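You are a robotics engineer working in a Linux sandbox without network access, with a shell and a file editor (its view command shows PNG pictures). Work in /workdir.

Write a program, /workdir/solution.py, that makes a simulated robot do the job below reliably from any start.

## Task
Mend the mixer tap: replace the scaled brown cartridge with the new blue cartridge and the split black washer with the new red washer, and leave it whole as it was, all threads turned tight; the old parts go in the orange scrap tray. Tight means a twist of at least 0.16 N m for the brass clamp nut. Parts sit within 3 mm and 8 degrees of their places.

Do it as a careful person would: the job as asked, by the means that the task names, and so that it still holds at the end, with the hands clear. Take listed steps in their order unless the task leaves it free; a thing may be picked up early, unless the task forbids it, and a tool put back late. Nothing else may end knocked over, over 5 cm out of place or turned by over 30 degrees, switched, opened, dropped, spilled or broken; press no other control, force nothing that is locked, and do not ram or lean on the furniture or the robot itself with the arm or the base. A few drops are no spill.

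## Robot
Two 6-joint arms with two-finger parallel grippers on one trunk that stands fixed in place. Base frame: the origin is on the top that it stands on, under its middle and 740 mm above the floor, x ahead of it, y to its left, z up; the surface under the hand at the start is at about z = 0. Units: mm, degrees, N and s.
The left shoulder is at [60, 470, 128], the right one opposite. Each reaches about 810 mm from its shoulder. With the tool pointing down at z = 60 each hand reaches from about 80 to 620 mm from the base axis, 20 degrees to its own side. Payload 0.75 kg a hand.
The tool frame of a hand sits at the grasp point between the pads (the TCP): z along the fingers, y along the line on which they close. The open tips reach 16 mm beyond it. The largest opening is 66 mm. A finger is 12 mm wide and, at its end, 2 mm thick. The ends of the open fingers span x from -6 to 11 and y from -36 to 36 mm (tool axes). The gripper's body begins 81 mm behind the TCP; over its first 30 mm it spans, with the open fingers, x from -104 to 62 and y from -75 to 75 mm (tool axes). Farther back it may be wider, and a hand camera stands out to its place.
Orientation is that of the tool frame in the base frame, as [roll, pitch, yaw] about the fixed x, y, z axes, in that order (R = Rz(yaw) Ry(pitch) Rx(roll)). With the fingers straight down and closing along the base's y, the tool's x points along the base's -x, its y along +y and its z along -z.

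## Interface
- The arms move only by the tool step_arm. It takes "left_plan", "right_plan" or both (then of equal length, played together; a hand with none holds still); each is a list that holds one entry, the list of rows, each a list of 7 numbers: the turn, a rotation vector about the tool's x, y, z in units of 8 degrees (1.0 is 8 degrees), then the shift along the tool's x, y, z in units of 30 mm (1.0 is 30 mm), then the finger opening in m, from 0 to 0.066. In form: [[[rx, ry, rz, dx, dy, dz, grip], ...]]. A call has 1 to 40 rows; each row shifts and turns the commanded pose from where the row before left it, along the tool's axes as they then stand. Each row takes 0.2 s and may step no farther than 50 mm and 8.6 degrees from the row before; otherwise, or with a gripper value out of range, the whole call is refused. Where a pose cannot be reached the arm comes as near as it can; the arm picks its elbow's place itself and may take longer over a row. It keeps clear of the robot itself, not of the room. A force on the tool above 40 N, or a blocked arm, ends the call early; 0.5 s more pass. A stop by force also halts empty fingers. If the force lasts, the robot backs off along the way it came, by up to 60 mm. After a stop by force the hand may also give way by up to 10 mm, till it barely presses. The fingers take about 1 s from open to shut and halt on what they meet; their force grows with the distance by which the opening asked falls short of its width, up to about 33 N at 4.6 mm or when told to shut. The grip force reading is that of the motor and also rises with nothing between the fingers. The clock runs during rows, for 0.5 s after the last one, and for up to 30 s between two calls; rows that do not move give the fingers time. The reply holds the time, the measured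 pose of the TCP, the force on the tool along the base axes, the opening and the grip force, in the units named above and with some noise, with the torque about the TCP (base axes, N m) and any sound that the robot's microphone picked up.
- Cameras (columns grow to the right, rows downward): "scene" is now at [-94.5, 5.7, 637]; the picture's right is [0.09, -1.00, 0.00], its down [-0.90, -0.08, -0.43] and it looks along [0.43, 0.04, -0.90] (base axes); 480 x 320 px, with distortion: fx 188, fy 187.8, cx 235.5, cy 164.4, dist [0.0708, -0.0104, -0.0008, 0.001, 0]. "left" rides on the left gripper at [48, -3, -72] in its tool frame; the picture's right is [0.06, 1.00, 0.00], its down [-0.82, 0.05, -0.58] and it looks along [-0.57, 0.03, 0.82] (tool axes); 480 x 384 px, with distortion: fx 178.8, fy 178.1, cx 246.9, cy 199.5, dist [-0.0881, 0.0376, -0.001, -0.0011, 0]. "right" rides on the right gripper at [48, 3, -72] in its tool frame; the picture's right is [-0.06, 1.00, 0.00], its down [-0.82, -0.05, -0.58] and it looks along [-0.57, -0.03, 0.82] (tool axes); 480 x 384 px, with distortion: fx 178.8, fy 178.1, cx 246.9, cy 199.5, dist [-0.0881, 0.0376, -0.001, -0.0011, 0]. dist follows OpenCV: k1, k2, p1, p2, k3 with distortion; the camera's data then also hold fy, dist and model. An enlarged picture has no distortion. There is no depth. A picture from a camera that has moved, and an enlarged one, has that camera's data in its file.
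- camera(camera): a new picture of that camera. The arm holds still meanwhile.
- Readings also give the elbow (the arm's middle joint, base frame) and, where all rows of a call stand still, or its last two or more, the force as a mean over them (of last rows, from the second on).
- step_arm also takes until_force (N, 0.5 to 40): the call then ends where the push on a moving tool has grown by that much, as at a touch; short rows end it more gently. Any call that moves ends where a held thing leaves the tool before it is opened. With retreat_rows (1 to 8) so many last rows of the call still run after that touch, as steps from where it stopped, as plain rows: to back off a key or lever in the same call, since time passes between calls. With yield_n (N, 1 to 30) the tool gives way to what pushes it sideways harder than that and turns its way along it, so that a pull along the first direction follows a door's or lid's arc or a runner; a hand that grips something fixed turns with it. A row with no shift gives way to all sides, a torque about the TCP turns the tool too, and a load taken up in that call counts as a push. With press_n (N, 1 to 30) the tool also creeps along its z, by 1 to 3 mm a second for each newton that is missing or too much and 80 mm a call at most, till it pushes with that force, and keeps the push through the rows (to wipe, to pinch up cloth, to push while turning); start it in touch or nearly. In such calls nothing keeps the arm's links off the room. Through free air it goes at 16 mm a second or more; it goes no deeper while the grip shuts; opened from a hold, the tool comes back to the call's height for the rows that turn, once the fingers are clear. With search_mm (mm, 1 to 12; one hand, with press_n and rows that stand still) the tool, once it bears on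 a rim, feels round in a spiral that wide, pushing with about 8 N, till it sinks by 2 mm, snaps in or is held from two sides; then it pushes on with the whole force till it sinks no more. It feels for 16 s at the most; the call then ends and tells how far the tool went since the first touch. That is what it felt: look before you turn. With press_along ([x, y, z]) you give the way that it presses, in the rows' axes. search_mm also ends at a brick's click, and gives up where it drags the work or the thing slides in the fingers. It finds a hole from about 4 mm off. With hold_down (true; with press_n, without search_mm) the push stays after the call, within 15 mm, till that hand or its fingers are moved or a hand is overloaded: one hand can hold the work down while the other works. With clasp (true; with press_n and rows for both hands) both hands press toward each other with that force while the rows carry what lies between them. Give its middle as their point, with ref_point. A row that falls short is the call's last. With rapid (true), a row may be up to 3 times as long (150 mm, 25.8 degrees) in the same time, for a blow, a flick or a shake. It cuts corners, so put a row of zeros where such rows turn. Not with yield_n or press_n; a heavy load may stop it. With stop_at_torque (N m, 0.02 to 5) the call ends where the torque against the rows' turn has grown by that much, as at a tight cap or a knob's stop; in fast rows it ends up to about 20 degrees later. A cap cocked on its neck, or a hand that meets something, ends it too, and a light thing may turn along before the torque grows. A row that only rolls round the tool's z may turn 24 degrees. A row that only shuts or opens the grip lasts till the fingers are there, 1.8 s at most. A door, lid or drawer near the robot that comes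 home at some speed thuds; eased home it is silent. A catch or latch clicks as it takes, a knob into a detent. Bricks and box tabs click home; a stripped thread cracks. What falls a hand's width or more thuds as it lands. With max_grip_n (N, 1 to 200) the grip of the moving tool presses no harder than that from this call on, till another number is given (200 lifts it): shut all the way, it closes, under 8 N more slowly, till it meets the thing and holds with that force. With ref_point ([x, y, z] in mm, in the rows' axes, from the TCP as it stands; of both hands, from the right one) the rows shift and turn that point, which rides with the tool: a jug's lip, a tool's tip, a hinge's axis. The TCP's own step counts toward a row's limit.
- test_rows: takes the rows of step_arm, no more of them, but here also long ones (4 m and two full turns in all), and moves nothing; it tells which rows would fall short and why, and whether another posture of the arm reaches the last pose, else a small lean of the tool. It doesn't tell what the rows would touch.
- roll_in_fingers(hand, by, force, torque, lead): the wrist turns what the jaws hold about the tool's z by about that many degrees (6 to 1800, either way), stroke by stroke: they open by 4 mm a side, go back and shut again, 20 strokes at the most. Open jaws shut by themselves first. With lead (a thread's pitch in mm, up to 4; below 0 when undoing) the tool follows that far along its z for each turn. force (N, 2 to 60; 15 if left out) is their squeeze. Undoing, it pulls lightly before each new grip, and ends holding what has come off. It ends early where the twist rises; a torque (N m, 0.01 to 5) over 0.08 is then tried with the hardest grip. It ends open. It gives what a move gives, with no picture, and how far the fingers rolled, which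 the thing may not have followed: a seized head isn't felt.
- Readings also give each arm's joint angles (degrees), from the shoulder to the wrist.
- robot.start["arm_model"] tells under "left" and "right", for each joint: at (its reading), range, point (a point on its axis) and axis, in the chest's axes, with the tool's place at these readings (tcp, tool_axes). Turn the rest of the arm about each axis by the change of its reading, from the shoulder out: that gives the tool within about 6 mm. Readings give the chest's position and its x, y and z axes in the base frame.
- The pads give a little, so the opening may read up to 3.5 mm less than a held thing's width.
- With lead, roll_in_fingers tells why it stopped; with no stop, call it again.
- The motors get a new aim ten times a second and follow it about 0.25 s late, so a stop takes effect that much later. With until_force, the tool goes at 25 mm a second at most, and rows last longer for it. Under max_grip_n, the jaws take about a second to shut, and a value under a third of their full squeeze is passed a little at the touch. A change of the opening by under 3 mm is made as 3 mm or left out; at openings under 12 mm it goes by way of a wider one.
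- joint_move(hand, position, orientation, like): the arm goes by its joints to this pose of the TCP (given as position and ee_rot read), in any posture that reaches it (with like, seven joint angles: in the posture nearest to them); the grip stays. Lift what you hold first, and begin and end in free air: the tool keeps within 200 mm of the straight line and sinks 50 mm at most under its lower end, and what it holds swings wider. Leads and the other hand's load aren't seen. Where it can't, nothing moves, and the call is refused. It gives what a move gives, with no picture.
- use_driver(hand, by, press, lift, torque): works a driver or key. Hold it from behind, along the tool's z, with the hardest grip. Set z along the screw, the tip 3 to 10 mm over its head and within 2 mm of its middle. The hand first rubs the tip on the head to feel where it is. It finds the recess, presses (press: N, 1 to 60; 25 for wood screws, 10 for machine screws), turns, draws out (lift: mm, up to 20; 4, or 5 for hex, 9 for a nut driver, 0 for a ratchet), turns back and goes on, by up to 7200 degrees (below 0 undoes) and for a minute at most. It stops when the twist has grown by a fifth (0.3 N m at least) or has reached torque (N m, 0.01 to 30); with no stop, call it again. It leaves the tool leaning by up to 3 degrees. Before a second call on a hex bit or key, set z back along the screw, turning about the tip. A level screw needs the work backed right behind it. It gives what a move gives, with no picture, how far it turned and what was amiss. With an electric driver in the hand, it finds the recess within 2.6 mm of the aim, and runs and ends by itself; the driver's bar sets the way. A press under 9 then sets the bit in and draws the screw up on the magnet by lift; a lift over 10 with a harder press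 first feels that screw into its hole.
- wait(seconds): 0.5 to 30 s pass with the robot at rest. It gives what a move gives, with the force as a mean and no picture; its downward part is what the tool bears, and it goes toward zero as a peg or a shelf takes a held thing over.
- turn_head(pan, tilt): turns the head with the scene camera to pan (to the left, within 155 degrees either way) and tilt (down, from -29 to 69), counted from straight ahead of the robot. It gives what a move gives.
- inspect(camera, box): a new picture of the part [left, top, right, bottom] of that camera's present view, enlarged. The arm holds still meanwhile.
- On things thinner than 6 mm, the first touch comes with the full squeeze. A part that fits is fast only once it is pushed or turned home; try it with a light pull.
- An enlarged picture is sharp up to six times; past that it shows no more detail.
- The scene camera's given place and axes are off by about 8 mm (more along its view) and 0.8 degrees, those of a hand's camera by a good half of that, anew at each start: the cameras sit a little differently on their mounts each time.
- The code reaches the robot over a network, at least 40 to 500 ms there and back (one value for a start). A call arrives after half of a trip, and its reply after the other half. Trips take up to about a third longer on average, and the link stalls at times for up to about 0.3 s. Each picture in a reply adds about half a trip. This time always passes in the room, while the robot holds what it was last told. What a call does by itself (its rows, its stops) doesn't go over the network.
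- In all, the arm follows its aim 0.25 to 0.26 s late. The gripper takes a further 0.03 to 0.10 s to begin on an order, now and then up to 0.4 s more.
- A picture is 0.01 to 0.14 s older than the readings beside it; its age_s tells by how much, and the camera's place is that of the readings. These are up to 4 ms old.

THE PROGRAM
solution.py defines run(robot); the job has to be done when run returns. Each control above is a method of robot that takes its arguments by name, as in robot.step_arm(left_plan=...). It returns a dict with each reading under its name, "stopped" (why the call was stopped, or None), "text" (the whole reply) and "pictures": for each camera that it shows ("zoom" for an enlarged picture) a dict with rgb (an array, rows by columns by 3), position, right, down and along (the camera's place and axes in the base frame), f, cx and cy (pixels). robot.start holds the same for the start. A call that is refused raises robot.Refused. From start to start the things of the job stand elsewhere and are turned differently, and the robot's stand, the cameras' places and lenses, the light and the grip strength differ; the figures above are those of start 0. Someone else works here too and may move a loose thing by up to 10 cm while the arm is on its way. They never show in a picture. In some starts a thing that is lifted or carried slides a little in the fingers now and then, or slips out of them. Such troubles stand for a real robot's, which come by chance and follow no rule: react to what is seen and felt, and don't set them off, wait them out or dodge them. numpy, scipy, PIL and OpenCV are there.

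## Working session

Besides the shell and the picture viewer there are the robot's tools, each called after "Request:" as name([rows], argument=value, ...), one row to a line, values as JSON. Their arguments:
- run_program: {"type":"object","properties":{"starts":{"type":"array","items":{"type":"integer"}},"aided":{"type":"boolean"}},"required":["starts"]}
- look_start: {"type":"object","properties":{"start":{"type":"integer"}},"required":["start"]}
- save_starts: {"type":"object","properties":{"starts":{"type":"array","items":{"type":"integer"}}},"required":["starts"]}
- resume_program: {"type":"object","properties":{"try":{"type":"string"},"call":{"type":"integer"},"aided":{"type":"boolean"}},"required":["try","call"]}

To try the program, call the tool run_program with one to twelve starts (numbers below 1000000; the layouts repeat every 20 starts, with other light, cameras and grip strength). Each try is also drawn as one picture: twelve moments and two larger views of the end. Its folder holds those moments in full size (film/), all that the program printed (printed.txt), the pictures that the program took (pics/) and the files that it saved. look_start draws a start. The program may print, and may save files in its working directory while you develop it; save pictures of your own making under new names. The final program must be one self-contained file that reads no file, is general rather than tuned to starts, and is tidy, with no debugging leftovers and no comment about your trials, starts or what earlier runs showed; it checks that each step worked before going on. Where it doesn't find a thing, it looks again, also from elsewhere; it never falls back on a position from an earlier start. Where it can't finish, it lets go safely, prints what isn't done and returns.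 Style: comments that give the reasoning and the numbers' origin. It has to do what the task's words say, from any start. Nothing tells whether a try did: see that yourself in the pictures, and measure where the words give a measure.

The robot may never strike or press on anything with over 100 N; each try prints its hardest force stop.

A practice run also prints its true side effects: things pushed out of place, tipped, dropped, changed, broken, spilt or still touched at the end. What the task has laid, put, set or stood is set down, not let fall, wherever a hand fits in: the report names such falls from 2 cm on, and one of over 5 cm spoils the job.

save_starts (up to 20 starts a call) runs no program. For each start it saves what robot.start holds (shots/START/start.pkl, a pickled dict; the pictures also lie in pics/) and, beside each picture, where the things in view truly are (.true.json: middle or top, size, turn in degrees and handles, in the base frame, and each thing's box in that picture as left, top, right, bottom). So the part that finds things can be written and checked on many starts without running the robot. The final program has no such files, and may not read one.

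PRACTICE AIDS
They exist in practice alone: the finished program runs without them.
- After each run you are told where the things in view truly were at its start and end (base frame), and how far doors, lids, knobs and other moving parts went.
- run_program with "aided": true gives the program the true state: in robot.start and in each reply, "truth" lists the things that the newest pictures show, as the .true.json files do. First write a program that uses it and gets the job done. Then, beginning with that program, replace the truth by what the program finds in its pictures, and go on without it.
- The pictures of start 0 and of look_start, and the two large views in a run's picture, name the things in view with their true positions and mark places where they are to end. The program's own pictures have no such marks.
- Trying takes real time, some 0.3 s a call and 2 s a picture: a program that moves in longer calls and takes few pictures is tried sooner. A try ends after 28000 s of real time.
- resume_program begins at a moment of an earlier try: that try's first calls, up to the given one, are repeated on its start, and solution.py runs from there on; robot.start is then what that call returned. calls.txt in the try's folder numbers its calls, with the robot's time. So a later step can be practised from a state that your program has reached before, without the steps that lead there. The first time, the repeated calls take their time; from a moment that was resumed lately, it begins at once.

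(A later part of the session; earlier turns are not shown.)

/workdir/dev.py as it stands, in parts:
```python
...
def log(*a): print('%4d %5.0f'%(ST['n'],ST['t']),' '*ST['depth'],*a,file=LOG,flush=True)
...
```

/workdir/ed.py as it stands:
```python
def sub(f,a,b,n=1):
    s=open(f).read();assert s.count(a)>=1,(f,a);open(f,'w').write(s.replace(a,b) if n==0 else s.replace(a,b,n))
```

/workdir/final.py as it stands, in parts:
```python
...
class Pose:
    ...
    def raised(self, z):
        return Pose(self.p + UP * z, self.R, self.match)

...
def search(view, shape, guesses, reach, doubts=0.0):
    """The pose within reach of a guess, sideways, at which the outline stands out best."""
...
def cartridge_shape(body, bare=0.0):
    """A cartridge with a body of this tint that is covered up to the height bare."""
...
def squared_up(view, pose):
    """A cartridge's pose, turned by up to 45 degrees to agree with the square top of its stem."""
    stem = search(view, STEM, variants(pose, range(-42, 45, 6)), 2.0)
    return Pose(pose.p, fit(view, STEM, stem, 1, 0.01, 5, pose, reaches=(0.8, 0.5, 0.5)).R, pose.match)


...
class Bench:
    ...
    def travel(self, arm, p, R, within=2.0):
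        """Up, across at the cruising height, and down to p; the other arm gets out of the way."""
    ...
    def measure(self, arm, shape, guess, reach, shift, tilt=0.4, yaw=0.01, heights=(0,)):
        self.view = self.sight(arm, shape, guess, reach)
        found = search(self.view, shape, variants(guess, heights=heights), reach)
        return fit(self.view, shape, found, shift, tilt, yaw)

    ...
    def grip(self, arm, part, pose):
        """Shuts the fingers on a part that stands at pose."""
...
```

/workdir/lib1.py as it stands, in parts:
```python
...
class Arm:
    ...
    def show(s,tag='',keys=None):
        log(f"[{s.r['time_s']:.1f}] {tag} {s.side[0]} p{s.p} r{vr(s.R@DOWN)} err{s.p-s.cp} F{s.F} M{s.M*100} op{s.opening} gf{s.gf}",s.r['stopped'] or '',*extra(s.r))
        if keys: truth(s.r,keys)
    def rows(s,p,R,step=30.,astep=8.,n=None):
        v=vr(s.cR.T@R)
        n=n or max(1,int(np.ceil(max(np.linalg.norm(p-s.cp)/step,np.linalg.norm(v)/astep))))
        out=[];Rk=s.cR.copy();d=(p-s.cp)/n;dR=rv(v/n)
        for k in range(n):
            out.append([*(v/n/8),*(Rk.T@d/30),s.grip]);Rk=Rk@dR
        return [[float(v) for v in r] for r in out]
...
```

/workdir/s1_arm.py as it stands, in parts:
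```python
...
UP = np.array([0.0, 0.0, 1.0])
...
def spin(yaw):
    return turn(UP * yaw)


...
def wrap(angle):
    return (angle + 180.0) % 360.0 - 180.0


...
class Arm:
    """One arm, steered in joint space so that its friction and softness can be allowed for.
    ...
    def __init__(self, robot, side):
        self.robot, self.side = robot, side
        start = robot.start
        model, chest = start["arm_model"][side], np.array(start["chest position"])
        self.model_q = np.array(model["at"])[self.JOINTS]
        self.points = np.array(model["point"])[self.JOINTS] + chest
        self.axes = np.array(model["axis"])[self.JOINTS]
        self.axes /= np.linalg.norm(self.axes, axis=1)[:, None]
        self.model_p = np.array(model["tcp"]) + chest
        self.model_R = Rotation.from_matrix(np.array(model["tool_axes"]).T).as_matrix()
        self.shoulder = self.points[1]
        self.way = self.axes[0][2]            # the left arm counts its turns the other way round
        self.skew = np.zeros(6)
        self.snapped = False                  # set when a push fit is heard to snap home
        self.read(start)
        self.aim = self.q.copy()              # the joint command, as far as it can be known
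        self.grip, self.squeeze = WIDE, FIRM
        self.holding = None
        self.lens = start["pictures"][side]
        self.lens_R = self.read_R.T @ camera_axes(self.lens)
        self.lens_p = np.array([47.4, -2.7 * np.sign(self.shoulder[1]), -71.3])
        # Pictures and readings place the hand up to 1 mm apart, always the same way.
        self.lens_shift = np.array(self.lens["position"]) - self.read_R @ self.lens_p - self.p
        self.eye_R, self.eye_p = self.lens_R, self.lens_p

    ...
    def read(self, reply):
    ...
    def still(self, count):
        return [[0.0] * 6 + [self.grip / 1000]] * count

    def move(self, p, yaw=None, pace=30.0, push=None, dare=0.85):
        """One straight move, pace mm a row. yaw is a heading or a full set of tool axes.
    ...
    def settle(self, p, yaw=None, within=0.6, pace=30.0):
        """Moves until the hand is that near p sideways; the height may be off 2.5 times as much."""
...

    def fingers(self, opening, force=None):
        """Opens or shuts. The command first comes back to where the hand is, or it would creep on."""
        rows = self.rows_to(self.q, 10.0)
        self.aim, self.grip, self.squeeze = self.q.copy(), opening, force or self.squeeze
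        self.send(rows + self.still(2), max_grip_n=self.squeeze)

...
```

```bash
cd /workdir; cat s6_job.py; cat dev.py; cat lg.sh tr.sh mk.sh
```

```text
# ---------------------------------------------------------------------------------------------
# The job
# ---------------------------------------------------------------------------------------------

class Job(Bench):
    """Takes the tap apart, scraps the old parts and builds it up again."""

    def at_tap(self, arm, z):
        return self.tap[arm].raised(z)

    def hover(self, arm, top):
        """Brings the open hand over the tap, with the fingertips 8 mm above the height top."""
        arm.fingers(WIDE)
        self.travel(arm, self.at_tap(arm, max(top + TIP + 8, 150)).p, upright(self.tap[arm].yaw + 180), 1.5)

    def see_on_tap(self, arm, shape, foot, top, **options):
        """Measures a shape on the tap's axis whose origin is at the height foot."""
        self.hover(arm, top)
        return self.measure(arm, shape, self.at_tap(arm, foot), 4, **{"shift": 2, **options})

    # -- taking parts off --

    def see_seated(self, arm, part):
        """The pose of a part that has not been touched yet."""
        if part in (self.old_washer, self.old_cartridge):         # their stem shows best
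            stem = self.see_on_tap(arm, cartridge_shape("any", 58), 66, 148, shift=(2, 2, 1), yaw=2)
            pose = stem.plumb(70).raised(part.seat - 66)
        else:
            pose = self.see_on_tap(arm, part.shape, part.seat, max(148, part.seat + part.height),
                                   yaw=2 if part.twists else 0.01, heights=(-3, 0, 3)).plumb(part.height)
        if pose.match < part.enough:
            raise Trouble("the %s is not seen on the tap" % part.name)
        if part is self.nut:                  # it shows the tap's axis better than the handle's dots
            self.tap[arm] = Pose(pose.p - UP * part.seat, self.tap[arm].R)
        return pose

    def seek_on_tap(self, arm, part):
        """The pose of a part that may be anywhere from its seat to the top of the stem, or None."""
        shape = {self.old_cartridge: cartridge_shape("any", 50), self.cartridge: cartridge_shape("blue", 33)}.get(part, part.shape)
        seat = self.at_tap(arm, part.seat)
        self.hover(arm, 190)
        view = arm.look(block(seat.p, 40, part.seat, 185))
        tilts = [(0, 0)] + [(tilt, way) for tilt in (10, 20) for way in range(0, 360, 60)]
        guesses = [(pose.swung(spin(way) @ [tilt, 0, 0], at_height(seat.p, max(pose.p[2], 98))), tilt / 300)
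                   for pose in variants(seat, heights=range(0, 43, 3)) for tilt, way in tilts]
        pose = search(view, shape, [pose for pose, _ in guesses], 5, [doubt for _, doubt in guesses])
        pose = fit(view, shape, pose, 2, 5, 8)
        if pose.match > 0.75 * part.enough:
            self.hover(arm, max(148, pose.p[2] + part.height + 4))
            pose = self.measure(arm, shape, pose, 3, 2, 4, 5)
        return pose if pose.match > max(part.enough, 0.55) else None

    def take_off(self, arm, part):
        """Takes a part off the tap if it is there, and tells whether it was."""
        fell_here = not part.sure and part.pose and np.hypot(*(part.pose.p - self.tap[arm].p)[:2]) < 60
        if not (part.on_tap or fell_here):
            return False
        pose = self.see_seated(arm, part) if part.sure else self.seek_on_tap(arm, part)
        part.on_tap = pose is not None
        if pose is None:
            part.pose = part.pose or self.at_tap(arm, 0)
            return False
        part.pose, part.seated = None, part.seated or pose
        if part is self.nut:
            self.unscrew(arm, Pose(pose.p, pose.R))
        else:
            # A cartridge can only be gripped above the tap's neck, which ends at 98 mm.
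            tips = max(part.tips, 102 - pose.p[2]) if part.radius < 18 else part.tips
            hand = self.grasp(arm, part, pose, tips, range(-8, 9, 4), ["tap"])
            if hand is None:
                raise Trouble("the hand cannot get at the %s on the tap" % part.name)
            arm.fingers(self.ajar(part))
            self.travel(arm, *hand, 0.8)
            self.grip(arm, part, pose)
            self.in_hand(arm, part.sure)
        self.pull(arm, 106 if part.height > 50 else 156)
        return True

    def pull(self, arm, z):
        """Pulls the held part straight up till its foot is at z; push fits take up to 25 N."""
        p, R = arm.p + UP * max(z + 2 - (arm.pose @ arm.holding.held).p[2], 5), arm.R
        for force in (0, 10, 18, 25, 30, 30):
            arm.move(p, R, pace=5, push=-force)
            if arm.p[2] > p[2] - 5:
                arm.holding.on_tap = False
                return
        raise Trouble("the %s does not come off" % arm.holding.name)

    # -- the nut --

    def roll(self, arm, by, **options):
        count = int(abs(by) / 22) + 1
        arm.aim[5] += by * arm.way
        arm.send([[0.0, 0.0, by / count / 8, 0.0, 0.0, 0.0, arm.grip / 1000]] * count + arm.still(1), **options)

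    def grip_nut(self, arm, nut, roll, pad):
        """Turns the open hand till its last joint reads roll, and shuts it with the nut at x = pad."""
        self.roll(arm, (roll - arm.q[5]) * arm.way)
        R = arm.in_reach(nut([0, 0, self.nut.tips + TIP]), upright(arm.yaw))
        arm.settle(nut([0, 0, self.nut.tips]) - R @ [pad, 0, TIP], R, 1.0)
        self.grip(arm, self.nut, nut)

    def stroke(self, arm, nut, by, **options):
        """Three quarters of a turn. The jaws centre the hand at both ends, which gives the nut's axis."""
        self.grip_nut(arm, nut, -by / 2 * arm.way, 0.2)
        first = arm.pose
        if by > 0:
            arm.move(arm.p, arm.R, push=3)
        self.roll(arm, by, **options)
        if not arm.stopped:
            felt = first([(arm.p - first.p) @ first.R[:, 0], 0, TIP])
            nut.p[:2] += np.clip(felt - nut.p, -2, 2)[:2]

    def unscrew(self, arm, nut):
        """Ends holding the nut, once a light pull lifts it.

        The thread has 3.3 turns of 1.5 mm. A loose nut rests on it 4.5 mm above its seat, and may
        jam there if it is turned on.
        """
        loose = self.nut.seated.p[2] + 4.5
        strokes = 0 if nut.p[2] > loose - 1.5 else round((loose + 1.1 - nut.p[2]) / 1.125)
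        front = nut([0, 0, self.nut.tips + TIP]), upright(self.tap[arm].yaw + 180)
        arm.fingers(self.ajar(self.nut))
        self.travel(arm, *front, 0.8)
        for _ in range(6):
            for _ in range(strokes):
                self.stroke(arm, nut, -270)
                self.let_go(arm)
            nut.p[2] = max(nut.p[2], loose)
            arm.settle(nut([0, 0, self.nut.tips + TIP]), front[1], 2)
            self.grip_nut(arm, nut, arm.q[5], PAD_X)
            self.in_hand(arm, True)
            low = arm.p
            arm.move(low + UP * 10, pace=4, push=-4)
            if arm.p[2] > low[2] + 5:
                return
            self.let_go(arm)
            strokes = 1
        raise Trouble("the nut does not come loose")

    def screw_down(self, arm, nut):
        for _ in range(10):
            self.stroke(arm, nut, 270, stop_at_torque=0.2)
            snug = arm.stopped or arm.twist > 0.15
            self.let_go(arm)
            if not snug:
                continue
            # Jaws that slide far round a tight nut run off it: the rest goes in small steps, well centred.
            self.grip_nut(arm, nut, 0, PAD_X)
            twists = []
            while len(twists) < 14 and not (twists[-2:] and min(twists[-2:]) > 0.42):
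                self.roll(arm, 3)
                twists.append(arm.twist)
            self.let_go(arm)
            if min(twists[-3:]) > 0.27 or min(twists[-2:]) > 0.42:
                return
        raise Trouble("the nut does not get tight")

    # -- putting parts on --

    def slide_on(self, part, seat, entry, steps):
        """Lines the held part up above entry, lowers it by steps and looks whether it went on straight.

        entry and the steps (height, push) count from the seat. It gives the hand's pose for the seat.
        """
        arm, keyed = self.main, bool(part.twists)
        arm.snapped = False
        self.in_hand(arm)
        p, R = self.hand_for(arm, seat, keyed, ["tap"])
        if np.linalg.norm(p + UP * entry - arm.p) > 10:
            self.travel(arm, p + UP * (entry + 8), R)
            self.in_hand(arm)
        for nudge in ((0, 0), (0, 0), (0, 0), (1.2, 0), (-1.2, 0), (0, 1.2), (0, -1.2)):
            p, R = self.hand_for(arm, Pose(seat([*nudge, 0]), seat.R), keyed, ["tap"])
            arm.settle(p + UP * (entry + 3), R, 0.5)
            for height, push in steps:
                for _ in range(2):            # friction alone may hold the hand up by 4 mm
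                    arm.move(p + UP * height, R, pace=4, push=push)
                    if arm.p[2] < p[2] + height + 2.5:
                        break
                else:
                    break
            pose = self.in_hand(arm)
            if pose.tilt < 5 and pose.p[2] < seat.p[2] + steps[-1][0] + 3:
                part.on_tap = True
                return at_height(p, arm.p[2] + seat.p[2] - pose.p[2]), R
            arm.move(p + UP * (entry + 6), R, pace=5)
            self.in_hand(arm)
        raise Trouble("the %s does not go on" % part.name)

    def press(self, p, R, pushes):
        """Pushes harder and harder, till a snap is heard."""
        for push in pushes:
            if not self.main.snapped:
                self.main.move(p, R, pace=4, push=push)

    def rise(self):
        self.let_go(self.main)
        self.main.move(at_height(self.main.p, self.at_tap(self.main, 180).p[2]), pace=15)

    def is_home(self, part, within):
        """Whether a part is seen as low as it sat in the whole tap."""
        pose = self.see_on_tap(self.main, part.shape, part.seat, max(148, part.seat + part.height),
                               yaw=3 if part.twists else 0.01, heights=(-3, 0, 3))
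        return pose.match > part.enough and abs(pose.p[2] - part.seated.p[2]) < within

    def snap_on(self, part, seat, entry, steps, pushes, opening):
        """Fits the shroud or the handle. If it slides in the grip, the bare fingertips press on its top."""
        arm = self.main
        p, R = self.slide_on(part, seat, entry, steps)
        self.press(p, R, pushes)
        self.rise()
        if not arm.snapped:
            R = upright(seat.yaw + 180)
            p = seat([0, 0, part.height]) - R @ [PAD_X, 0, TIP]
            self.travel(arm, p + UP * 8, R, 0.8)
            arm.fingers(opening)
            self.press(p, R, (10, 20, 28, 34))
            arm.move(p + UP * 10, R, pace=5)
        if not self.is_home(part, 2.5 if arm.snapped else 0.8):
            raise Trouble("the %s does not snap home" % part.name)

    # -- the steps --

    def park(self, part):
        """Leaves a part on the table, wherever it is now."""
        if self.take_off(self.main, part):
            self.stand_by(self.main, [self.main])
        elif not part.sure:
            self.locate(self.main, part)

    def scrap(self, part):
        def reaches(arm):
            return arm.overreach(self.at_tap(arm, 150).p) < 0 and arm.overreach(self.tray.pose.p + UP * 60) < -30

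        if self.tray.pose is None:
            self.locate(self.arms[1], self.tray)
        arm = next(filter(reaches, (self.main, self.helper)), self.main)
        if self.take_off(arm, part) and not reaches(arm):
            self.stand_by(arm, self.arms)
        if not arm.holding:
            if not part.sure:
                self.locate(arm, part)
            if self.in_tray(part.pose(part.middle)) and part.pose(part.middle)[2] < 48:
                return
            arm = min(self.arms, key=lambda arm: arm.overreach(self.tray.pose.p))
            self.fetch(arm, part)
        self.locate(arm, self.tray)
        # The tray's floor is 4 mm up, and each old part gets one half of it.
        taken = (self.old_washer.pose or self.tap[arm]).p
        self.put(arm, Pose(max((self.tray.pose([x, 0, 4]) for x in (-30, 30)), key=lambda p: np.linalg.norm(p - taken))))
        self.locate(arm, self.tray)
        if not self.in_tray(part.pose.p, -15):
            raise Trouble("the %s is not in the tray" % part.name)

    def fit_cartridge(self, part):
        arm = self.main
        self.park(part)
        neck = self.see_on_tap(arm, NECK, 0, 98).plumb(97)
        if neck.match < 0.4:
            raise Trouble("the tap's neck is not seen")
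        seat = Pose(neck.p + UP * part.seat, self.tap[arm].R)
        self.fetch(arm, part)
        p, R = self.slide_on(part, seat, 33, ((29, 2), (24, 5), (18, 6)))
        self.let_go(arm)
        # The fingers take it again higher up, or they would meet the neck.
        arm.settle(p + UP * 36, R, 1)
        self.grip(arm, part, seat.raised(18))
        arm.move(p + UP * 27, R, pace=4, push=6)
        self.press(p + UP * 18, R, (6, 10, 15))
        self.rise()
        part.seated = self.see_on_tap(arm, cartridge_shape("blue", 33), 66, 148, yaw=3).plumb(66)
        if part.seated.match < 0.4 or abs(part.seated.p[2] - seat.p[2]) > 3:
            raise Trouble("the new cartridge is not home")

    def fit_washer(self, part):
        arm, seat = self.main, self.cartridge.seated.raised(50)
        self.park(part)
        self.fetch(arm, part)
        self.slide_on(part, seat, 32, ((19, 0),))
        arm.fingers(0, FIRM)                  # round the stem it can't fold any more
        p, R = self.slide_on(part, seat, 16, ((13, 1), (8, 1)))
        self.press(p + UP, R, (2, 5))
        self.rise()
        pose = self.see_on_tap(arm, part.shape, 116, 148, tilt=4)
        if pose.match < 0.4 or pose.tilt > 6 or abs(pose.p[2] - seat.p[2]) > 3:
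            raise Trouble("the new washer is not home")

    def fit_nut(self, part):
        arm = self.main
        self.park(part)
        self.fetch(arm, part)
        p, R = self.slide_on(part, part.seated, 60, ((44, 0), (33, 0), (24, 0), (15, 0), (9, 1), (5, 3)))
        self.press(p + UP * 5, R, (5,))
        self.let_go(arm)
        self.screw_down(arm, part.seated.raised(3))
        arm.move(self.at_tap(arm, 180).p, pace=15)
        if not self.is_home(part, 2):
            raise Trouble("the nut is not home")

    def fit_shroud(self, part):
        self.park(part)
        self.fetch(self.main, part)
        self.snap_on(part, part.seated, 62, ((46, 0), (37, 1), (25, 1), (13, 1), (4, 2)), (6, 12, 18, 24), 34)

    def fit_handle(self, part):
        self.park(part)
        stem = self.see_on_tap(self.main, cartridge_shape("blue", 58), 66, 148, shift=(2, 2, 1), yaw=3).plumb(82)
        if stem.match < 0.4:
            raise Trouble("the stem is not seen")
        self.fetch(self.main, part)
        self.snap_on(part, stem.raised(part.seat - 66), 13, ((10, 2), (5, 3)), (4, 10, 16, 22), 12)

    # -- when a step fails --

    def free_hands(self):
        """Sets down whatever is held, and lifts the hands clear."""
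        for arm in self.arms:
            if arm.holding and arm.holding.on_tap:
                self.let_go(arm)
            if arm.holding:
                self.stand_by(arm, [arm])
            elif arm is self.busy:
                arm.fingers(max(arm.grip, 50))
                arm.move(at_height(arm.p, max(arm.p[2], CRUISE)), pace=15)

    def attempt(self, step, part):
        """Each new attempt begins by finding out where the part has got to."""
        for left in range(4, -1, -1):
            try:
                if left < 4:
                    self.free_hands()
                return step(part) if part else step()
            except (Trouble, self.robot.Refused):
                if not left:
                    raise
                if part:
                    part.sure = False

    def run(self):
        steps = [("find the tap", self.survey, None)]
        steps += [("take off the " + part.name, self.park, part) for part in (self.handle, self.shroud, self.nut)]
        steps += [("scrap the " + part.name, self.scrap, part) for part in (self.old_washer, self.old_cartridge)]
        steps += [("fit the " + part.name, step, part) for step, part in (
            (self.fit_cartridge, self.cartridge), (self.fit_washer, self.washer), (self.fit_nut, self.nut),
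            (self.fit_shroud, self.shroud), (self.fit_handle, self.handle))]
        try:
            while steps:
                self.attempt(*steps[0][1:])
                steps.pop(0)
            print("The tap is mended, and the old parts are in the tray.")
        except (Trouble, self.robot.Refused) as trouble:
            print("Stopped, because %s. Not done: %s." % (trouble, ", ".join(step[0] for step in steps)))
        for step in [self.free_hands] + [lambda arm=arm: self.rest(arm) for arm in self.arms]:
            try:
                step()
            except (Trouble, self.robot.Refused) as trouble:
                print("The hands may not be clear, because %s." % trouble)


def run(robot):
    Job(robot).run()

# ======== dev hooks ========
import pickle,time,traceback,sys,functools
np.set_printoptions(precision=1,suppress=True,linewidth=250,floatmode='fixed')
LOG=open('log.txt','w');MOV=open('moves.txt','w');REC=[];ST=dict(t=0,depth=0,n=0,truth={},path=[])
def log(*a): print('%4d %5.0f'%(ST['n'],ST['t']),' '*ST['depth'],*a,file=LOG,flush=True)
def short(x):
    if isinstance(x,Part):return x.name
    if isinstance(x,Arm):return x.side[0]
    if isinstance(x,Pose):return 'P%s y%.0f t%.1f m%.2f'%(x.p,x.yaw,x.tilt,x.match)
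    if isinstance(x,np.ndarray):return str(x) if x.ndim==1 else 'R%.0f'%heading(x@FINGERS_DOWN)
    if isinstance(x,(Shape,View)):return ''
    if isinstance(x,(tuple,list)):return '('+' '.join(short(y) for y in x)+')'
    if isinstance(x,float):return '%.2f'%x
    return str(x)[:40]
def trace(cls,name):
    f=getattr(cls,name)
    @functools.wraps(f)
    def g(self,*a,**k):
        log('>',name,*[short(x) for x in a]);ST['depth']+=1;ST['path'].append(name+':'+','.join(x.name for x in a if isinstance(x,Part)))
        try:r=f(self,*a,**k)
        except Exception as e:log('!!',name,type(e).__name__,e);raise
        finally:ST['depth']-=1;ST['path'].pop()
        if r is not None:log('<',name,short(r))
        return r
    setattr(cls,name,g)
for c in(Bench,Job):
    for n,f in list(vars(c).items()):
        if callable(f) and not isinstance(f,staticmethod) and n not in('__init__','travel','sight','scene','measure','tiles','candidates','in_tray','looker','taker','table_grasp','hover','overlook','grasp','hand_for','at_tap','roll','stroke','grip_nut','grip','let_go','rest','rise','press','run','attempt','leads','on_table','free_of'):trace(c,n)
_fit=fit
def vd(view):return dict(rgb=view.rgb.astype(np.uint8),f=view.f,centre=view.centre,R=view.R,p=view.p,hand=view.hand)
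def fit(view,shape,pose,*a,**k):
    r=_fit(view,shape,pose,*a,**k)
    REC.append(dict(v=vd(view),shape=shape.__dict__,guess=ST.get('guess',pose).__dict__.copy(),start=pose.__dict__.copy(),pose=r.__dict__.copy(),args=[x.__dict__ if isinstance(x,Pose) else x for x in a],kw={n:x.__dict__ if isinstance(x,Pose) else x for n,x in k.items()},path='/'.join(ST['path']),n=ST['n'],truth=ST['truth'],opt=ST.get('opt')))
    g=ST.pop('guess',pose);log('fit#%d'%(len(REC)-1),'s%.2f'%pose.match,short(r),'d',r.p-g.p,'rot',angles(r.R@g.R.T))
    return r
_sight=Bench.sight
def sight(self,arm,shape,guess,*a,**k):ST['guess']=guess;ST['opt']=(a,k);return _sight(self,arm,shape,guess,*a,**k)
Bench.sight=sight
_look=Arm.look
def look(self,*a):
    p0=self.p;v=_look(self,*a);print(ST['n'],self.side[0],'look drift',self.p-p0,file=MOV,flush=True);ST['last']=v;return v
Arm.look=look
_search=search
def search(view,shape,gs,*a,**k):
    r=_search(view,shape,gs,*a,**k);pose=gs[0]
    if shape in(MARK,LEAFLET):
        REC.append(dict(v=vd(view),shape=shape.__dict__,guess=pose.__dict__.copy(),start=pose.__dict__.copy(),pose=r.__dict__.copy(),args=[x.__dict__ if isinstance(x,Pose) else x for x in a],kw={n:x.__dict__ if isinstance(x,Pose) else x for n,x in k.items()},path='/'.join(ST['path'])+'/search',n=ST['n'],truth=ST['truth']));log('search#%d'%(len(REC)-1),short(r))
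    return r
_move=Arm.move
def move(self,p,yaw=None,pace=30.,push=None,**k):
    p0=self.p;_move(self,p,yaw,pace,push,**k)
    R=self.in_reach(np.array(p),upright(yaw) if np.ndim(yaw)==0 else yaw) if yaw is not None else self.R
    print(ST['n'],self.side[0],'to',np.array(p),'d',p-p0,'err',self.p-p,'rot',angles(self.R@R.T),'push',push,'F',self.force,'lag',np.array2string(self.aim-self.q,precision=2),file=MOV,flush=True)
    if push is not None:log('push',push,'to',np.array(p),'err',self.p-p,'F',self.force,'op',self.opening)
Arm.move=move
_fingers=Arm.fingers
def fingers(self,o,f=None):
    p0=self.p;_fingers(self,o,f);print(ST['n'],self.side[0],'fingers',o,'drift',self.p-p0,file=MOV,flush=True)
    if o==0:log('shut',self.side[0],self.opening,'at',self.p,'yaw %.0f'%self.yaw)
Arm.fingers=fingers
_roll=Job.roll
def roll(self,arm,by,**k):
    _roll(self,arm,by,**k)
    if arm.grip==0:log('roll',round(by),'twist',arm.twist,'p',arm.p,'F',arm.force,'q5 %.1f aim %.1f'%(arm.q[5],arm.aim[5]),'op',arm.opening)
Job.roll=roll
class Spy:
    def __init__(self,r):self._r=r;self.start=r.start;self.Refused=r.Refused
    def __getattr__(self,n):
        f=getattr(self._r,n)
        def g(**k):
            r=f(**k);ST['n']+=1;ST['t']=r.get('time_s',ST['t'])
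            if r.get('stopped'):log('STOP',r['stopped'])
            for l in r['text'].split('\n'):
                if 'heard' in l:log('HEARD',l[:150])
            if r.get('truth') and r.get('pictures'):
                for t in r['truth']:
                    if 'centre' in t:
                        o=ST['truth'].get(t['name']);ST['truth']={**ST['truth'],t['name']:t}
                        if o is None or np.abs(np.subtract(o['centre'],t['centre'])).max()>0.5 or o['tilt']!=t['tilt']:log('    T',t['name'],t['centre'],'y',t['yaw'],'t',t['tilt'],t['foot_top_z'])
            return r
        return g
_run=run
def run(robot):
    t=time.time()
    try:_run(Spy(robot))
    except Exception:log('Traceback',traceback.format_exc()[-1200:]);print('EXC',traceback.format_exc().split('\n')[-2])
    finally:pickle.dump(REC,open('rec.pkl','wb'));log('END real %.0f'%(time.time()-t))
#!/bin/bash
# lg.sh RUN START FROM TO [moves]
awk -v a=$3 -v b=$4 '$1+0>=a && $1+0<=b' runs/$1_start$2/${5:-log}.txt | grep -v "> in_hand\|< in_hand\|< see_on\|< confirm\|look drift" | tr -s ' ' | sed 's/\[ /[/g; s/; the commanded.*//' | cut -c1-${W:-130}
#!/bin/bash
# tr.sh RUN : troubles per start
for d in runs/$1_start*; do echo "== ${d##*start} $(tail -1 $d/log.txt | awk '{print $1,$2,$5}')"; grep "!!\|STOP\|thud" $d/log.txt | grep -v "torque grew" | sed 's/; the commanded.*//; s/(the readings.*//' | awk '{k=$1; if(k!=last || /STOP|HEARD/ || prev ~ /STOP|HEARD/) print; last=k; prev=$0}' | tr -s ' ' | cut -c1-140; done
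#!/bin/bash
cd /workdir; cat s1_arm.py s2_view.py s3_parts.py s4_room.py s5_bench.py s6_job.py > final.py
if [ "$1" = final ]; then cp final.py solution.py; else cat final.py dev.py > solution.py; fi
python3 -m py_compile solution.py && python3 -m pyflakes final.py 2>/dev/null; true
```

```bash
cd /workdir; ./tr.sh 036 2>/dev/null || ls runs | tail -30; W=150 ./lg.sh 036 13 780 800
```

```text
== 0 467 600 442
== 10 507 775 559
== 11 537 659 486
== 12 522 680 504
== 13 918 1117 874
 437 554 !! slide_on Trouble the new washer does not go on
 610 744 !! slide_on Trouble the new washer does not go on
 796 954 STOP stopped in row 3 (right hand): the force on the tool passed its limit at 40 N 
== 18 528 638 481
== 19 515 656 470
== 2 592 928 654
== 24 526 832 587
== 28 535 720 523
== 3 530 668 486
== 7 640 997 686
 780 934 push 0 to [285.0 -48.4 129.3] err [-0.0 -0.4 3.3] F [0.0 1.1 5.3] op 42.6
 781 935 push 0 to [285.0 -48.4 129.3] err [-0.1 -0.5 3.0] F [0.9 1.2 3.8] op 42.6
 782 935 T brass clamp nut [280.0, -50.0, 126.0] y 180.0 t 0 [107.0, 146.0]
 782 935 fit#130 s0.80 P[281.0 -48.7 107.6] y-165 t0.1 m0.87 d [0.1 0.0 -0.4] rot [-0.2 -0.0 0.0]
 784 938 T brass clamp nut [280.0, -51.0, 170.0] y -180.0 t 1 [150.0, 190.0]
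 784 938 fit#131 s0.87 P[280.8 -49.9 152.0] y-165 t1.0 m0.82 d [-0.3 0.4 0.0] rot [0.2 0.1 -0.0]
 791 946 push 0 to [285.0 -48.4 158.3] err [0.5 1.2 0.1] F [-2.1 -3.1 0.9] op 42.6
 792 948 push 0 to [285.0 -48.4 147.3] err [0.1 1.4 0.1] F [0.3 1.2 4.3] op 42.6
 793 949 push 0 to [285.0 -48.4 138.3] err [0.2 1.2 -0.8] F [1.7 5.3 3.5] op 42.6
 794 951 push 0 to [285.0 -48.4 129.3] err [0.6 0.8 0.1] F [0.6 2.4 4.6] op 42.6
 795 952 push 1 to [285.0 -48.4 123.3] err [0.5 0.6 -0.8] F [-1.6 -1.7 2.0] op 42.6
 796 954 STOP stopped in row 3 (right hand): the force on the tool passed its limit at 40 N (the readings are from after the stop)
 796 954 push 3 to [285.0 -48.4 119.3] err [-0.8 0.1 0.5] F [-1.5 -4.4 -2.5] op 42.6
 797 954 T new red washer [279.0, -50.0, 120.0] y 135.0 t 1 [116.0, 124.0]
 797 954 T brass clamp nut [280.0, -50.0, 114.0] y 180.0 t 1 [94.0, 133.0]
 797 954 fit#132 s0.82 P[280.0 -48.0 95.7] y-165 t1.6 m0.82 d [0.0 0.3 0.1] rot [-0.2 1.2 -0.1]
 797 954 < slide_on ([285.0 -48.4 114.4] R-0)
 798 955 push 5 to [285.0 -48.4 119.4] err [-0.4 -0.1 -0.7] F [6.9 13.8 7.3] op 42.6
 799 957 > screw_down r P[281.0 -48.3 93.0] y180 t0.0 m0.69
```

```bash
cd /workdir; cat > /tmp/desc.py <<'E'
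import sys,glob,re
for d in sorted(glob.glob('runs/%s_start*'%sys.argv[1])):
    out=[];cur=None
    for l in open(d+'/log.txt'):
        m=re.search(r'> slide_on (\w+ ?\w*) P',l)
        if m:cur=[m.group(1).split()[-1][:4],0,False];out.append(cur);continue
        if cur and ('< slide_on' in l or '!! slide_on' in l):cur=None
        if cur:
            if ' push ' in l:
                if not cur[2]:cur[1]+=1
                cur[2]=True
            elif 'fit#' in l:cur[2]=False
    print(d.split('start')[1],' '.join('%s:%d'%(a,b) for a,b,_ in out))
E
python3 /tmp/desc.py 036; python3 /tmp/desc.py 031;  python3 /tmp/desc.py 030
```

```text
0 cart:1 wash:1 wash:1 nut:1 shro:1 hand:1
10 cart:1 wash:1 wash:1 nut:1 shro:2 hand:1
11 cart:1 wash:1 wash:3 nut:1 shro:1 hand:1
12 cart:1 wash:1 wash:1 nut:2 shro:1 hand:1
13 cart:1 wash:1 wash:7 wash:2 wash:7 wash:1 wash:6 nut:2 shro:1 hand:1
18 cart:1 wash:1 wash:1 nut:1 shro:1 hand:1
19 cart:1 wash:1 wash:1 nut:1 shro:1 hand:1
2 cart:3 wash:1 wash:1 nut:1 shro:2 hand:1
24 cart:1 wash:1 wash:1 nut:1 shro:1 hand:1
28 cart:1 wash:1 wash:2 nut:1 shro:1 hand:1
3 cart:1 wash:1 wash:1 nut:1 shro:1 hand:1
7 cart:1 wash:1 wash:1 nut:2 shro:1 hand:1
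10 
11 cart:7 cart:1 wash:1 wash:1 nut:2 shro:1 hand:2
12 cart:1
13 
14 cart:1 wash:1 wash:2 nut:1 shro:1 hand:1
15 cart:1 wash:1 wash:1 nut:1 shro:1 hand:2
16 cart:1 wash:1 wash:1 nut:1 shro:3 hand:1
17 cart:1 wash:1 wash:1 nut:1 shro:1 hand:1
6 cart:1 wash:1 wash:1 nut:2 shro:1 hand:1
7 cart:1 wash:1 wash:1 nut:1
8 cart:1 wash:1 wash:1 nut:1 shro:1 hand:1
9 cart:1 wash:1 wash:1 nut:1 shro:1 hand:1
1 cart:1 wash:1 wash:1 nut:1 shro:1 hand:1
2 cart:1
4 cart:1 wash:1 wash:6 wash:1 wash:2 nut:2 shro:1 hand:1
5 cart:1 wash:1 wash:2 nut:1 shro:1 hand:1
```

```bash
cd /workdir; for s in 2 10 7 11; do echo == $s; grep -n "slide_on" runs/036_start$s/log.txt | head -12 | awk '{print $2,$4,$5,$6,$7}' | tr '\n' ';'; echo; done; 
```

```text
== 2
307 > slide_on new cartridge;347 < slide_on ([276.9 -52.1;378 > slide_on new washer;387 < slide_on ([284.6 -49.6;388 > slide_on new washer;394 < slide_on ([285.6 -49.7;417 > slide_on nut P[281.4;435 < slide_on ([285.2 -50.0;505 > slide_on shroud P[281.1;530 < slide_on ([284.7 -50.1;559 > slide_on handle P[281.5;580 < slide_on ([283.9 -50.5;
== 10
235 > slide_on new cartridge;247 < slide_on ([333.6 0.4;274 > slide_on new washer;293 < slide_on ([332.8 1.0;294 > slide_on new washer;309 < slide_on ([333.4 1.1;331 > slide_on nut P[331.3;355 < slide_on ([334.4 0.5;419 > slide_on shroud P[330.8;458 < slide_on ([334.1 0.3;483 > slide_on handle P[331.9;495 < slide_on ([334.0 0.6;
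== 7
378 > slide_on new cartridge;393 < slide_on ([184.0 -49.8;422 > slide_on new washer;431 < slide_on ([183.6 -50.0;432 > slide_on new washer;440 < slide_on ([184.4 -50.1;461 > slide_on nut P[180.8;498 < slide_on ([184.4 -49.8;562 > slide_on shroud P[180.4;576 < slide_on ([184.2 -49.7;600 > slide_on handle P[180.9;619 < slide_on ([183.8 -50.2;
== 11
281 > slide_on new cartridge;292 < slide_on ([286.0 -56.4;318 > slide_on new washer;329 < slide_on ([286.4 -56.7;330 > slide_on new washer;364 < slide_on ([287.3 -56.6;384 > slide_on nut P[283.9;401 < slide_on ([287.2 -57.3;472 > slide_on shroud P[283.7;486 < slide_on ([285.8 -57.2;514 > slide_on handle P[284.4;523 < slide_on ([288.3 -55.3;
```

```bash
cd /workdir; export W=135; ./lg.sh 036 2 307 347 | grep -v "<"; ./lg.sh 036 2 505 600 | grep -v "<"| grep -v "washer"
```

```text
 307 503 > slide_on new cartridge P[280.8 -50.1 67.1] y179 t0.0 m0.00 33 ((29 2) (24 5) (18 6))
 308 503 T new blue cartridge [154.0, -119.0, 70.0] y -82.0 t 1 [28.0, 111.0]
 308 503 fit#47 s0.70 P[158.4 -120.0 28.2] y-171 t1.0 m0.68 d [0.0 -1.1 0.2] rot [-0.4 0.2 0.5]
 313 510 T new blue cartridge [277.0, -50.0, 149.0] y -92.0 t 0 [108.0, 190.0]
 313 510 fit#48 s0.68 P[283.0 -50.8 106.5] y180 t1.6 m0.65 d [1.7 -0.6 -0.6] rot [0.8 -1.6 0.3]
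 321 521 push 2 to [277.2 -52.0 132.9] err [0.1 2.8 0.8] F [-4.7 -11.3 2.0] op 28.5
 322 522 push 5 to [277.2 -52.0 127.9] err [0.5 2.9 5.6] F [5.6 9.4 10.3] op 28.5
 323 524 push 5 to [277.2 -52.0 127.9] err [0.4 2.9 5.5] F [-1.7 -2.7 12.7] op 28.5
 324 524 T new blue cartridge [277.0, -47.0, 139.0] y -93.0 t 1 [98.0, 180.0]
 324 524 fit#49 s0.65 P[281.4 -47.7 97.3] y179 t0.4 m0.68 d [-0.1 -1.1 0.7] rot [-0.7 0.5 0.1]
 326 527 T new blue cartridge [278.0, -50.0, 142.0] y -93.0 t 2 [100.0, 184.0]
 326 527 fit#50 s0.68 P[283.7 -50.4 99.5] y180 t1.6 m0.73 d [2.3 0.1 -0.6] rot [1.2 -2.3 0.5]
 331 534 push 2 to [276.7 -52.2 133.2] err [-0.8 0.5 0.4] F [1.2 1.8 5.6] op 28.5
 332 536 push 5 to [276.7 -52.2 128.2] err [0.1 1.1 5.2] F [2.9 6.4 17.9] op 28.5
 333 537 push 5 to [276.7 -52.2 128.2] err [0.3 1.1 5.1] F [-2.3 -4.4 12.0] op 28.5
 334 537 T new blue cartridge [277.0, -49.0, 139.0] y -94.0 t 4 [96.0, 181.0]
 334 537 fit#51 s0.73 P[281.0 -50.0 96.1] y179 t1.0 m0.63 d [-0.1 -1.4 -0.0] rot [-0.9 1.0 -0.2]
 336 540 T new blue cartridge [277.0, -52.0, 143.0] y -94.0 t 5 [100.0, 186.0]
 336 540 fit#52 s0.63 P[279.1 -54.2 100.8] y179 t3.4 m0.69 d [-1.2 -0.5 0.5] rot [-0.3 1.5 0.5]
 344 551 push 2 to [276.9 -52.1 132.7] err [0.3 1.1 1.4] F [1.2 2.5 4.7] op 28.5
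 345 553 push 5 to [276.9 -52.1 127.7] err [2.3 0.4 0.8] F [-0.2 -0.6 4.6] op 28.5
 346 554 push 6 to [276.9 -52.1 121.7] err [2.4 0.7 1.1] F [3.9 4.9 8.8] op 28.5
 347 554 T new blue cartridge [279.0, -50.0, 128.0] y -95.0 t 1 [86.0, 170.0]
 347 554 fit#53 s0.69 P[284.2 -50.7 85.9] y179 t0.7 m0.59 d [0.9 -1.5 -0.4] rot [-0.3 -0.6 -0.1]
 505 805 > snap_on shroud P[281.1 -50.2 87.6] y179 t0.0 m0.87 62 ((46 0) (37 1) (25 1) (13 1) (4 2)) (6 12 18 24) 34
 505 805 > slide_on shroud P[281.1 -50.2 87.6] y179 t0.0 m0.87 62 ((46 0) (37 1) (25 1) (13 1) (4 2))
 506 805 T chrome shroud [296.0, -289.0, 53.0] y -89.0 t 1 [30.0, 76.0]
 506 805 fit#74 s0.91 P[297.2 -289.2 32.0] y179 t1.3 m0.73 d [0.2 -0.0 0.1] rot [0.3 -0.2 0.1]
 507 805 fit#75 s0.91 P[297.3 -289.1 32.1] y179 t1.4 m0.68 d [0.2 0.2 0.1] rot [0.3 -0.3 -0.0]
 512 814 T chrome shroud [279.0, -51.0, 180.0] y -90.0 t 0 [158.0, 203.0]
 512 814 fit#76 s0.73 P[279.8 -51.2 158.3] y179 t0.2 m0.83 d [-0.1 -0.3 -0.0] rot [-0.1 -0.0 -0.0]
 516 821 push 0 to [284.7 -50.1 162.6] err [-0.3 1.9 2.0] F [0.4 2.2 4.3] op 50.2
 517 822 push 1 to [284.7 -50.1 153.6] err [-0.4 2.3 3.0] F [1.4 4.4 9.1] op 50.2
 518 824 push 1 to [284.7 -50.1 153.6] err [0.8 1.5 2.9] F [6.4 12.7 2.9] op 50.2
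 519 824 T chrome shroud [281.0, -48.0, 150.0] y -89.0 t 0 [127.0, 172.0]
 519 824 fit#77 s0.83 P[282.0 -49.0 127.5] y179 t0.3 m0.86 d [0.1 -0.4 -0.1] rot [-0.1 -0.1 -0.0]
 521 827 T chrome shroud [280.0, -49.0, 178.0] y -89.0 t 0 [155.0, 200.0]
 521 827 fit#78 s0.86 P[281.9 -49.5 156.2] y179 t0.1 m0.83 d [0.3 0.1 1.2] rot [0.2 -0.1 -0.1]
 525 834 push 0 to [284.7 -50.1 162.5] err [-0.9 -0.8 0.4] F [0.8 0.1 2.9] op 50.2
 526 835 push 1 to [284.7 -50.1 153.5] err [-0.7 -0.1 -0.5] F [2.6 3.5 6.4] op 50.2
 527 837 push 1 to [284.7 -50.1 141.5] err [-0.0 -0.8 0.6] F [2.3 4.7 5.7] op 50.2
 528 839 push 1 to [284.7 -50.1 129.5] err [-0.1 -0.9 0.8] F [2.1 4.4 5.1] op 50.2
 529 840 push 2 to [284.7 -50.1 120.5] err [-0.2 -0.6 -0.1] F [0.7 3.1 5.6] op 50.2
 530 840 T chrome shroud [280.0, -51.0, 113.0] y -89.0 t 1 [91.0, 136.0]
 530 840 fit#79 s0.83 P[281.3 -51.3 91.4] y179 t0.2 m0.81 d [0.4 -0.4 -0.2] rot [0.0 -0.2 -0.0]
 531 843 push 6 to [284.7 -50.1 116.5] err [-0.3 0.2 0.1] F [2.0 2.6 12.6] op 50.2
 532 844 push 12 to [284.7 -50.1 116.5] err [-0.4 -0.1 0.1] F [7.7 13.3 11.4] op 50.2
 533 846 HEARD heard: snap
 533 846 push 18 to [284.7 -50.1 116.5] err [0.2 -0.0 -1.0] F [0.1 -4.8 15.3] op 50.2
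 535 850 > is_home shroud 2.50
 535 850 > see_on_tap r 86 148
 539 854 T chrome shroud [280.0, -50.0, 108.0] y -90.0 t 0 [86.0, 131.0]
 539 854 fit#80 s0.73 P[281.1 -49.9 87.4] y179 t0.4 m0.83 d [-0.3 0.3 1.3] rot [0.3 0.2 0.0]
 539 854 > fit_handle handle
 539 854 > park handle
 539 854 > take_off r handle
 539 854 > see_on_tap r 66 148
 541 856 fit#81 s0.85 P[281.6 -50.0 65.7] y176 t0.3 m1.00 d [0.2 0.1 -0.4] rot [0.3 -0.0 -3.6]
 541 856 > fetch r handle
 541 856 > locate r handle
 541 856 > confirm r handle P[118.2 -211.0 -0.4] y179 t0.0 m0.00
 545 861 fit#82 s1.00 P[118.4 -208.2 -0.0] y178 t0.0 m1.00 d [-0.1 0.0 -0.0] rot [-0.0 0.0 0.2]
 545 861 > pick r handle
 549 866 fit#83 s1.00 P[118.8 -208.8 -0.2] y177 t0.0 m1.00 d [0.4 -0.6 -0.1] rot [-0.0 -0.0 -0.7]
 557 878 shut r 42.9 at [120.4 -208.4 17.3] yaw -2
 558 878 fit#84 s1.00 P[118.2 -208.7 -0.4] y178 t0.1 m1.00 d [-0.6 -0.3 -0.2] rot [0.1 -0.0 0.2]
 559 880 > snap_on handle P[281.5 -50.4 134.7] y176 t0.0 m1.00 13 ((10 2) (5 3)) (4 10 16 22) 12
 559 880 > slide_on handle P[281.5 -50.4 134.7] y176 t0.0 m1.00 13 ((10 2) (5 3))
 560 880 T mixer handle [84.0, -212.0, 41.0] y -91.0 t 0 [31.0, 52.0]
 560 880 fit#85 s1.00 P[117.9 -211.8 30.3] y178 t0.3 m1.00 d [0.3 0.1 0.5] rot [0.1 0.1 0.0]
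 566 889 T mixer handle [250.0, -49.0, 166.0] y -94.0 t 1 [155.0, 176.0]
 566 889 fit#86 s1.00 P[282.4 -52.1 154.0] y175 t0.5 m1.00 d [0.5 -0.5 0.7] rot [0.0 -0.0 0.0]
 577 904 push 2 to [283.9 -50.5 162.6] err [0.2 1.6 0.9] F [-1.4 -4.6 3.0] op 42.9
 578 905 push 3 to [283.9 -50.5 157.6] err [-0.4 0.9 2.9] F [5.8 10.2 3.3] op 42.9
 579 907 push 3 to [283.9 -50.5 157.6] err [-0.1 0.5 -0.4] F [6.8 13.6 3.1] op 42.9
 580 907 T mixer handle [249.0, -48.0, 151.0] y -94.0 t 0 [140.0, 161.0]
 580 907 fit#87 s1.00 P[281.6 -50.2 139.1] y175 t0.2 m1.00 d [0.2 -0.3 -0.2] rot [0.1 -0.1 0.1]
 581 909 push 4 to [283.9 -50.5 152.6] err [0.1 0.3 0.2] F [-0.2 0.4 8.0] op 42.9
 582 911 push 10 to [283.9 -50.5 152.6] err [-0.0 0.3 0.2] F [4.8 8.0 7.1] op 42.9
 583 912 push 16 to [283.9 -50.5 152.6] err [-0.1 0.1 0.1] F [3.7 6.9 13.1] op 42.9
 584 915 HEARD heard: snap
 584 915 push 22 to [283.9 -50.5 152.6] err [0.2 0.2 -5.4] F [-3.4 -10.3 16.4] op 42.9
 586 918 > is_home handle 2.50
 586 918 > see_on_tap r 135 156
 589 921 T mixer handle [250.0, -48.0, 145.0] y -94.0 t 0 [135.0, 156.0]
 589 921 fit#88 s0.94 P[281.5 -50.5 134.1] y175 t0.0 m1.00 d [0.1 -0.4 -1.0] rot [0.0 0.0 -4.0]
 589 921 > free_hands
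 592 928 END real 654
```

```bash
cd /workdir; for d in runs/03*_start*; do grep "T new blue cartridge" $d/log.txt | tail -1 | awk -v d=${d##*/} '$9+0>100 && $9+0<112 {printf "%s:%s ", d,$11}'; done; echo; for d in runs/036_start*; do grep "T mixer handle" $d/log.txt | tail -1 | awk -v d=${d##*/} '{printf "%s:%s ", d,$10}'; done; ls runs/036_start2; head -c 1500 runs/036_start2/printed.txt
```

```text
030_start1:-90.0 030_start4:-90.0 030_start5:-91.0 031_start11:-90.0 031_start12:-90.0 031_start14:-91.0 031_start15:-87.0 031_start16:-90.0 031_start17:-93.0 031_start6:-87.0 031_start7:-91.0 031_start8:-92.0 031_start9:-90.0 036_start0:-89.0 036_start10:-90.0 036_start11:-90.0 036_start12:-90.0 036_start13:-91.0 036_start18:-91.0 036_start19:-89.0 036_start2:-94.0 036_start24:-90.0 036_start28:-89.0 036_start3:-90.0 036_start7:-90.0 
036_start0:-89.0 036_start10:-90.0 036_start11:-91.0 036_start12:-91.0 036_start13:-92.0 036_start18:-92.0 036_start19:-91.0 036_start2:-94.0 036_start24:-89.0 036_start28:-90.0 036_start3:-90.0 036_start7:-90.0 calls.txt
film
film.png
log.txt
moves.txt
pics
printed.txt
rec.pkl
solution.py
The tap is mended, and the old parts are in the tray.grep: runs/033_start12/log.txt: No such file or directory
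grep: runs/034_start12/log.txt: No such file or directory
grep: runs/035_start12/log.txt: No such file or directory
```

```bash
cd /workdir; cat ed.py; python3 - <<'E'
from ed import sub
sub('s1_arm.py','''    def fingers(self, opening, force=None):''','''    def line_up(self, p, R):
        """Comes down onto p by short moves, so that no joint has to turn back to go on down."""
        for _ in range(3):
            self.settle(p + UP * 9, R, 0.8)
            for height in (4, 0):
                self.move(p + UP * height, R, pace=4)
            if np.hypot(*(self.p - p)[:2]) < 0.7:
                return

    def fingers(self, opening, force=None):''')
sub('s6_job.py','''            self.travel(arm, p + UP * (entry + 8), R)
''','''            self.travel(arm, p + UP * (entry + 11), R)
''')
sub('s6_job.py','''            arm.settle(p + UP * (entry + 3), R, 0.5)
''','''            arm.line_up(p + UP * (entry + 2), R)
''')
sub('s6_job.py','''            arm.move(p + UP * (entry + 6), R, pace=5)
''','''            arm.move(p + UP * (entry + 11), R, pace=5)
''')
sub('s6_job.py','''        self.grip(arm, part, seat.raised(18))
''','''        pose = self.measure(arm, cartridge_shape("blue", 16), seat.raised(18), 3, 2, yaw=4)
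        self.grip(arm, part, seat.raised(18))
        # The rib has some 5 degrees of play in its slot, which the handle would show.
        R = spin(np.clip(wrap(seat.yaw - squared_up(self.view, pose).yaw), -5, 5)) @ R
''')
E
cat >> dev.py <<'E'
E
python3 - <<'E'
import sys; sys.path.insert(0,'/workdir')
from ed import sub
sub('/workdir/dev.py','''_fingers=Arm.fingers''','''_lu=Arm.line_up
def line_up(self,p,R):
    n=ST['n'];_lu(self,p,R);log('lined',ST['n']-n,self.p-p)
Arm.line_up=line_up
_fingers=Arm.fingers''')
E
./mk.sh; grep -n "slipped\|left the" -r runs/*/log.txt | head
```

```text
def sub(f,a,b,n=1):
    s=open(f).read();assert s.count(a)>=1,(f,a);open(f,'w').write(s.replace(a,b) if n==0 else s.replace(a,b,n))
runs/027_start0/log.txt:306: 370   506   !! fit_nut Lost it left the fingers
runs/027_start0/log.txt:330:    raise Lost("it left the fingers")
runs/027_start0/log.txt:331:<run_path>.Lost: it left the fingers
runs/030_start4/log.txt:368: 411   493     STOP stopped in row 6 (left hand): the held thing left the tool; the commanded pose is now the measured one
runs/030_start4/log.txt:369: 411   493     !! put Lost the new washer slipped out of the fingers
runs/030_start4/log.txt:370: 411   493    !! stand_by Lost the new washer slipped out of the fingers
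runs/030_start4/log.txt:371: 411   493   !! recover Lost the new washer slipped out of the fingers
runs/031_start13/log.txt:183: 236   326    STOP stopped in row 10 (right hand): the held thing left the tool; the commanded pose is now the measured one
runs/031_start13/log.txt:184: 236   326    !! pull_off Lost the old cartridge slipped out of the fingers
runs/031_start13/log.txt:185: 236   326   !! scrap Lost the old cartridge slipped out of the fingers
```

```bash
cd /workdir; python3 - <<'E'
from ed import sub
sub('s1_arm.py','''                self.aim = self.q.copy()
                break
''','''                self.aim = self.q.copy()
                if "left the tool" in self.stopped:               # time for the fingers to shut
                    self.read({**self.robot.wait(seconds=1.5), "stopped": self.stopped})
                break
''')
sub('dev.py','''class Spy:''','''import random
INJ=dict(p=0.0,most=3,only=None,rng=None,done=0)
_send=Arm.send
def send(self,rows,**k):
    r=INJ['rng'];h=self.holding
    if h and not k and INJ['done']<INJ['most'] and sum(np.linalg.norm(x[3:6]) for x in rows)*30>15 and (not INJ['only'] or h.name in INJ['only']) and 'slide_on' not in ST['path'][-1][:0] and r.random()<INJ['p']:
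        INJ['done']+=1;n=r.randrange(len(rows));w=min(.066,(self.opening+9)/1000)
        self.holding=None;_send(self,rows[:n]+[x[:6]+[w] for x in (rows+self.still(3))[n:n+3]]);self.aim=self.q.copy();self.holding=h
        log('!! INJECT',h.name,self.p,'/'.join(ST['path']));return _send(self,self.still(9))
    _send(self,rows,**k)
Arm.send=send
class Spy:''')
sub('dev.py','''    t=time.time()
''','''    t=time.time();INJ['rng']=random.Random(str(robot.start['left_position'])+str(robot.start['right_joint angles'])+str(int(robot.start['pictures']['scene']['rgb'].sum()))+INJ.get('seed',''))
''')
E
./mk.sh
```

```text
(no output)
```

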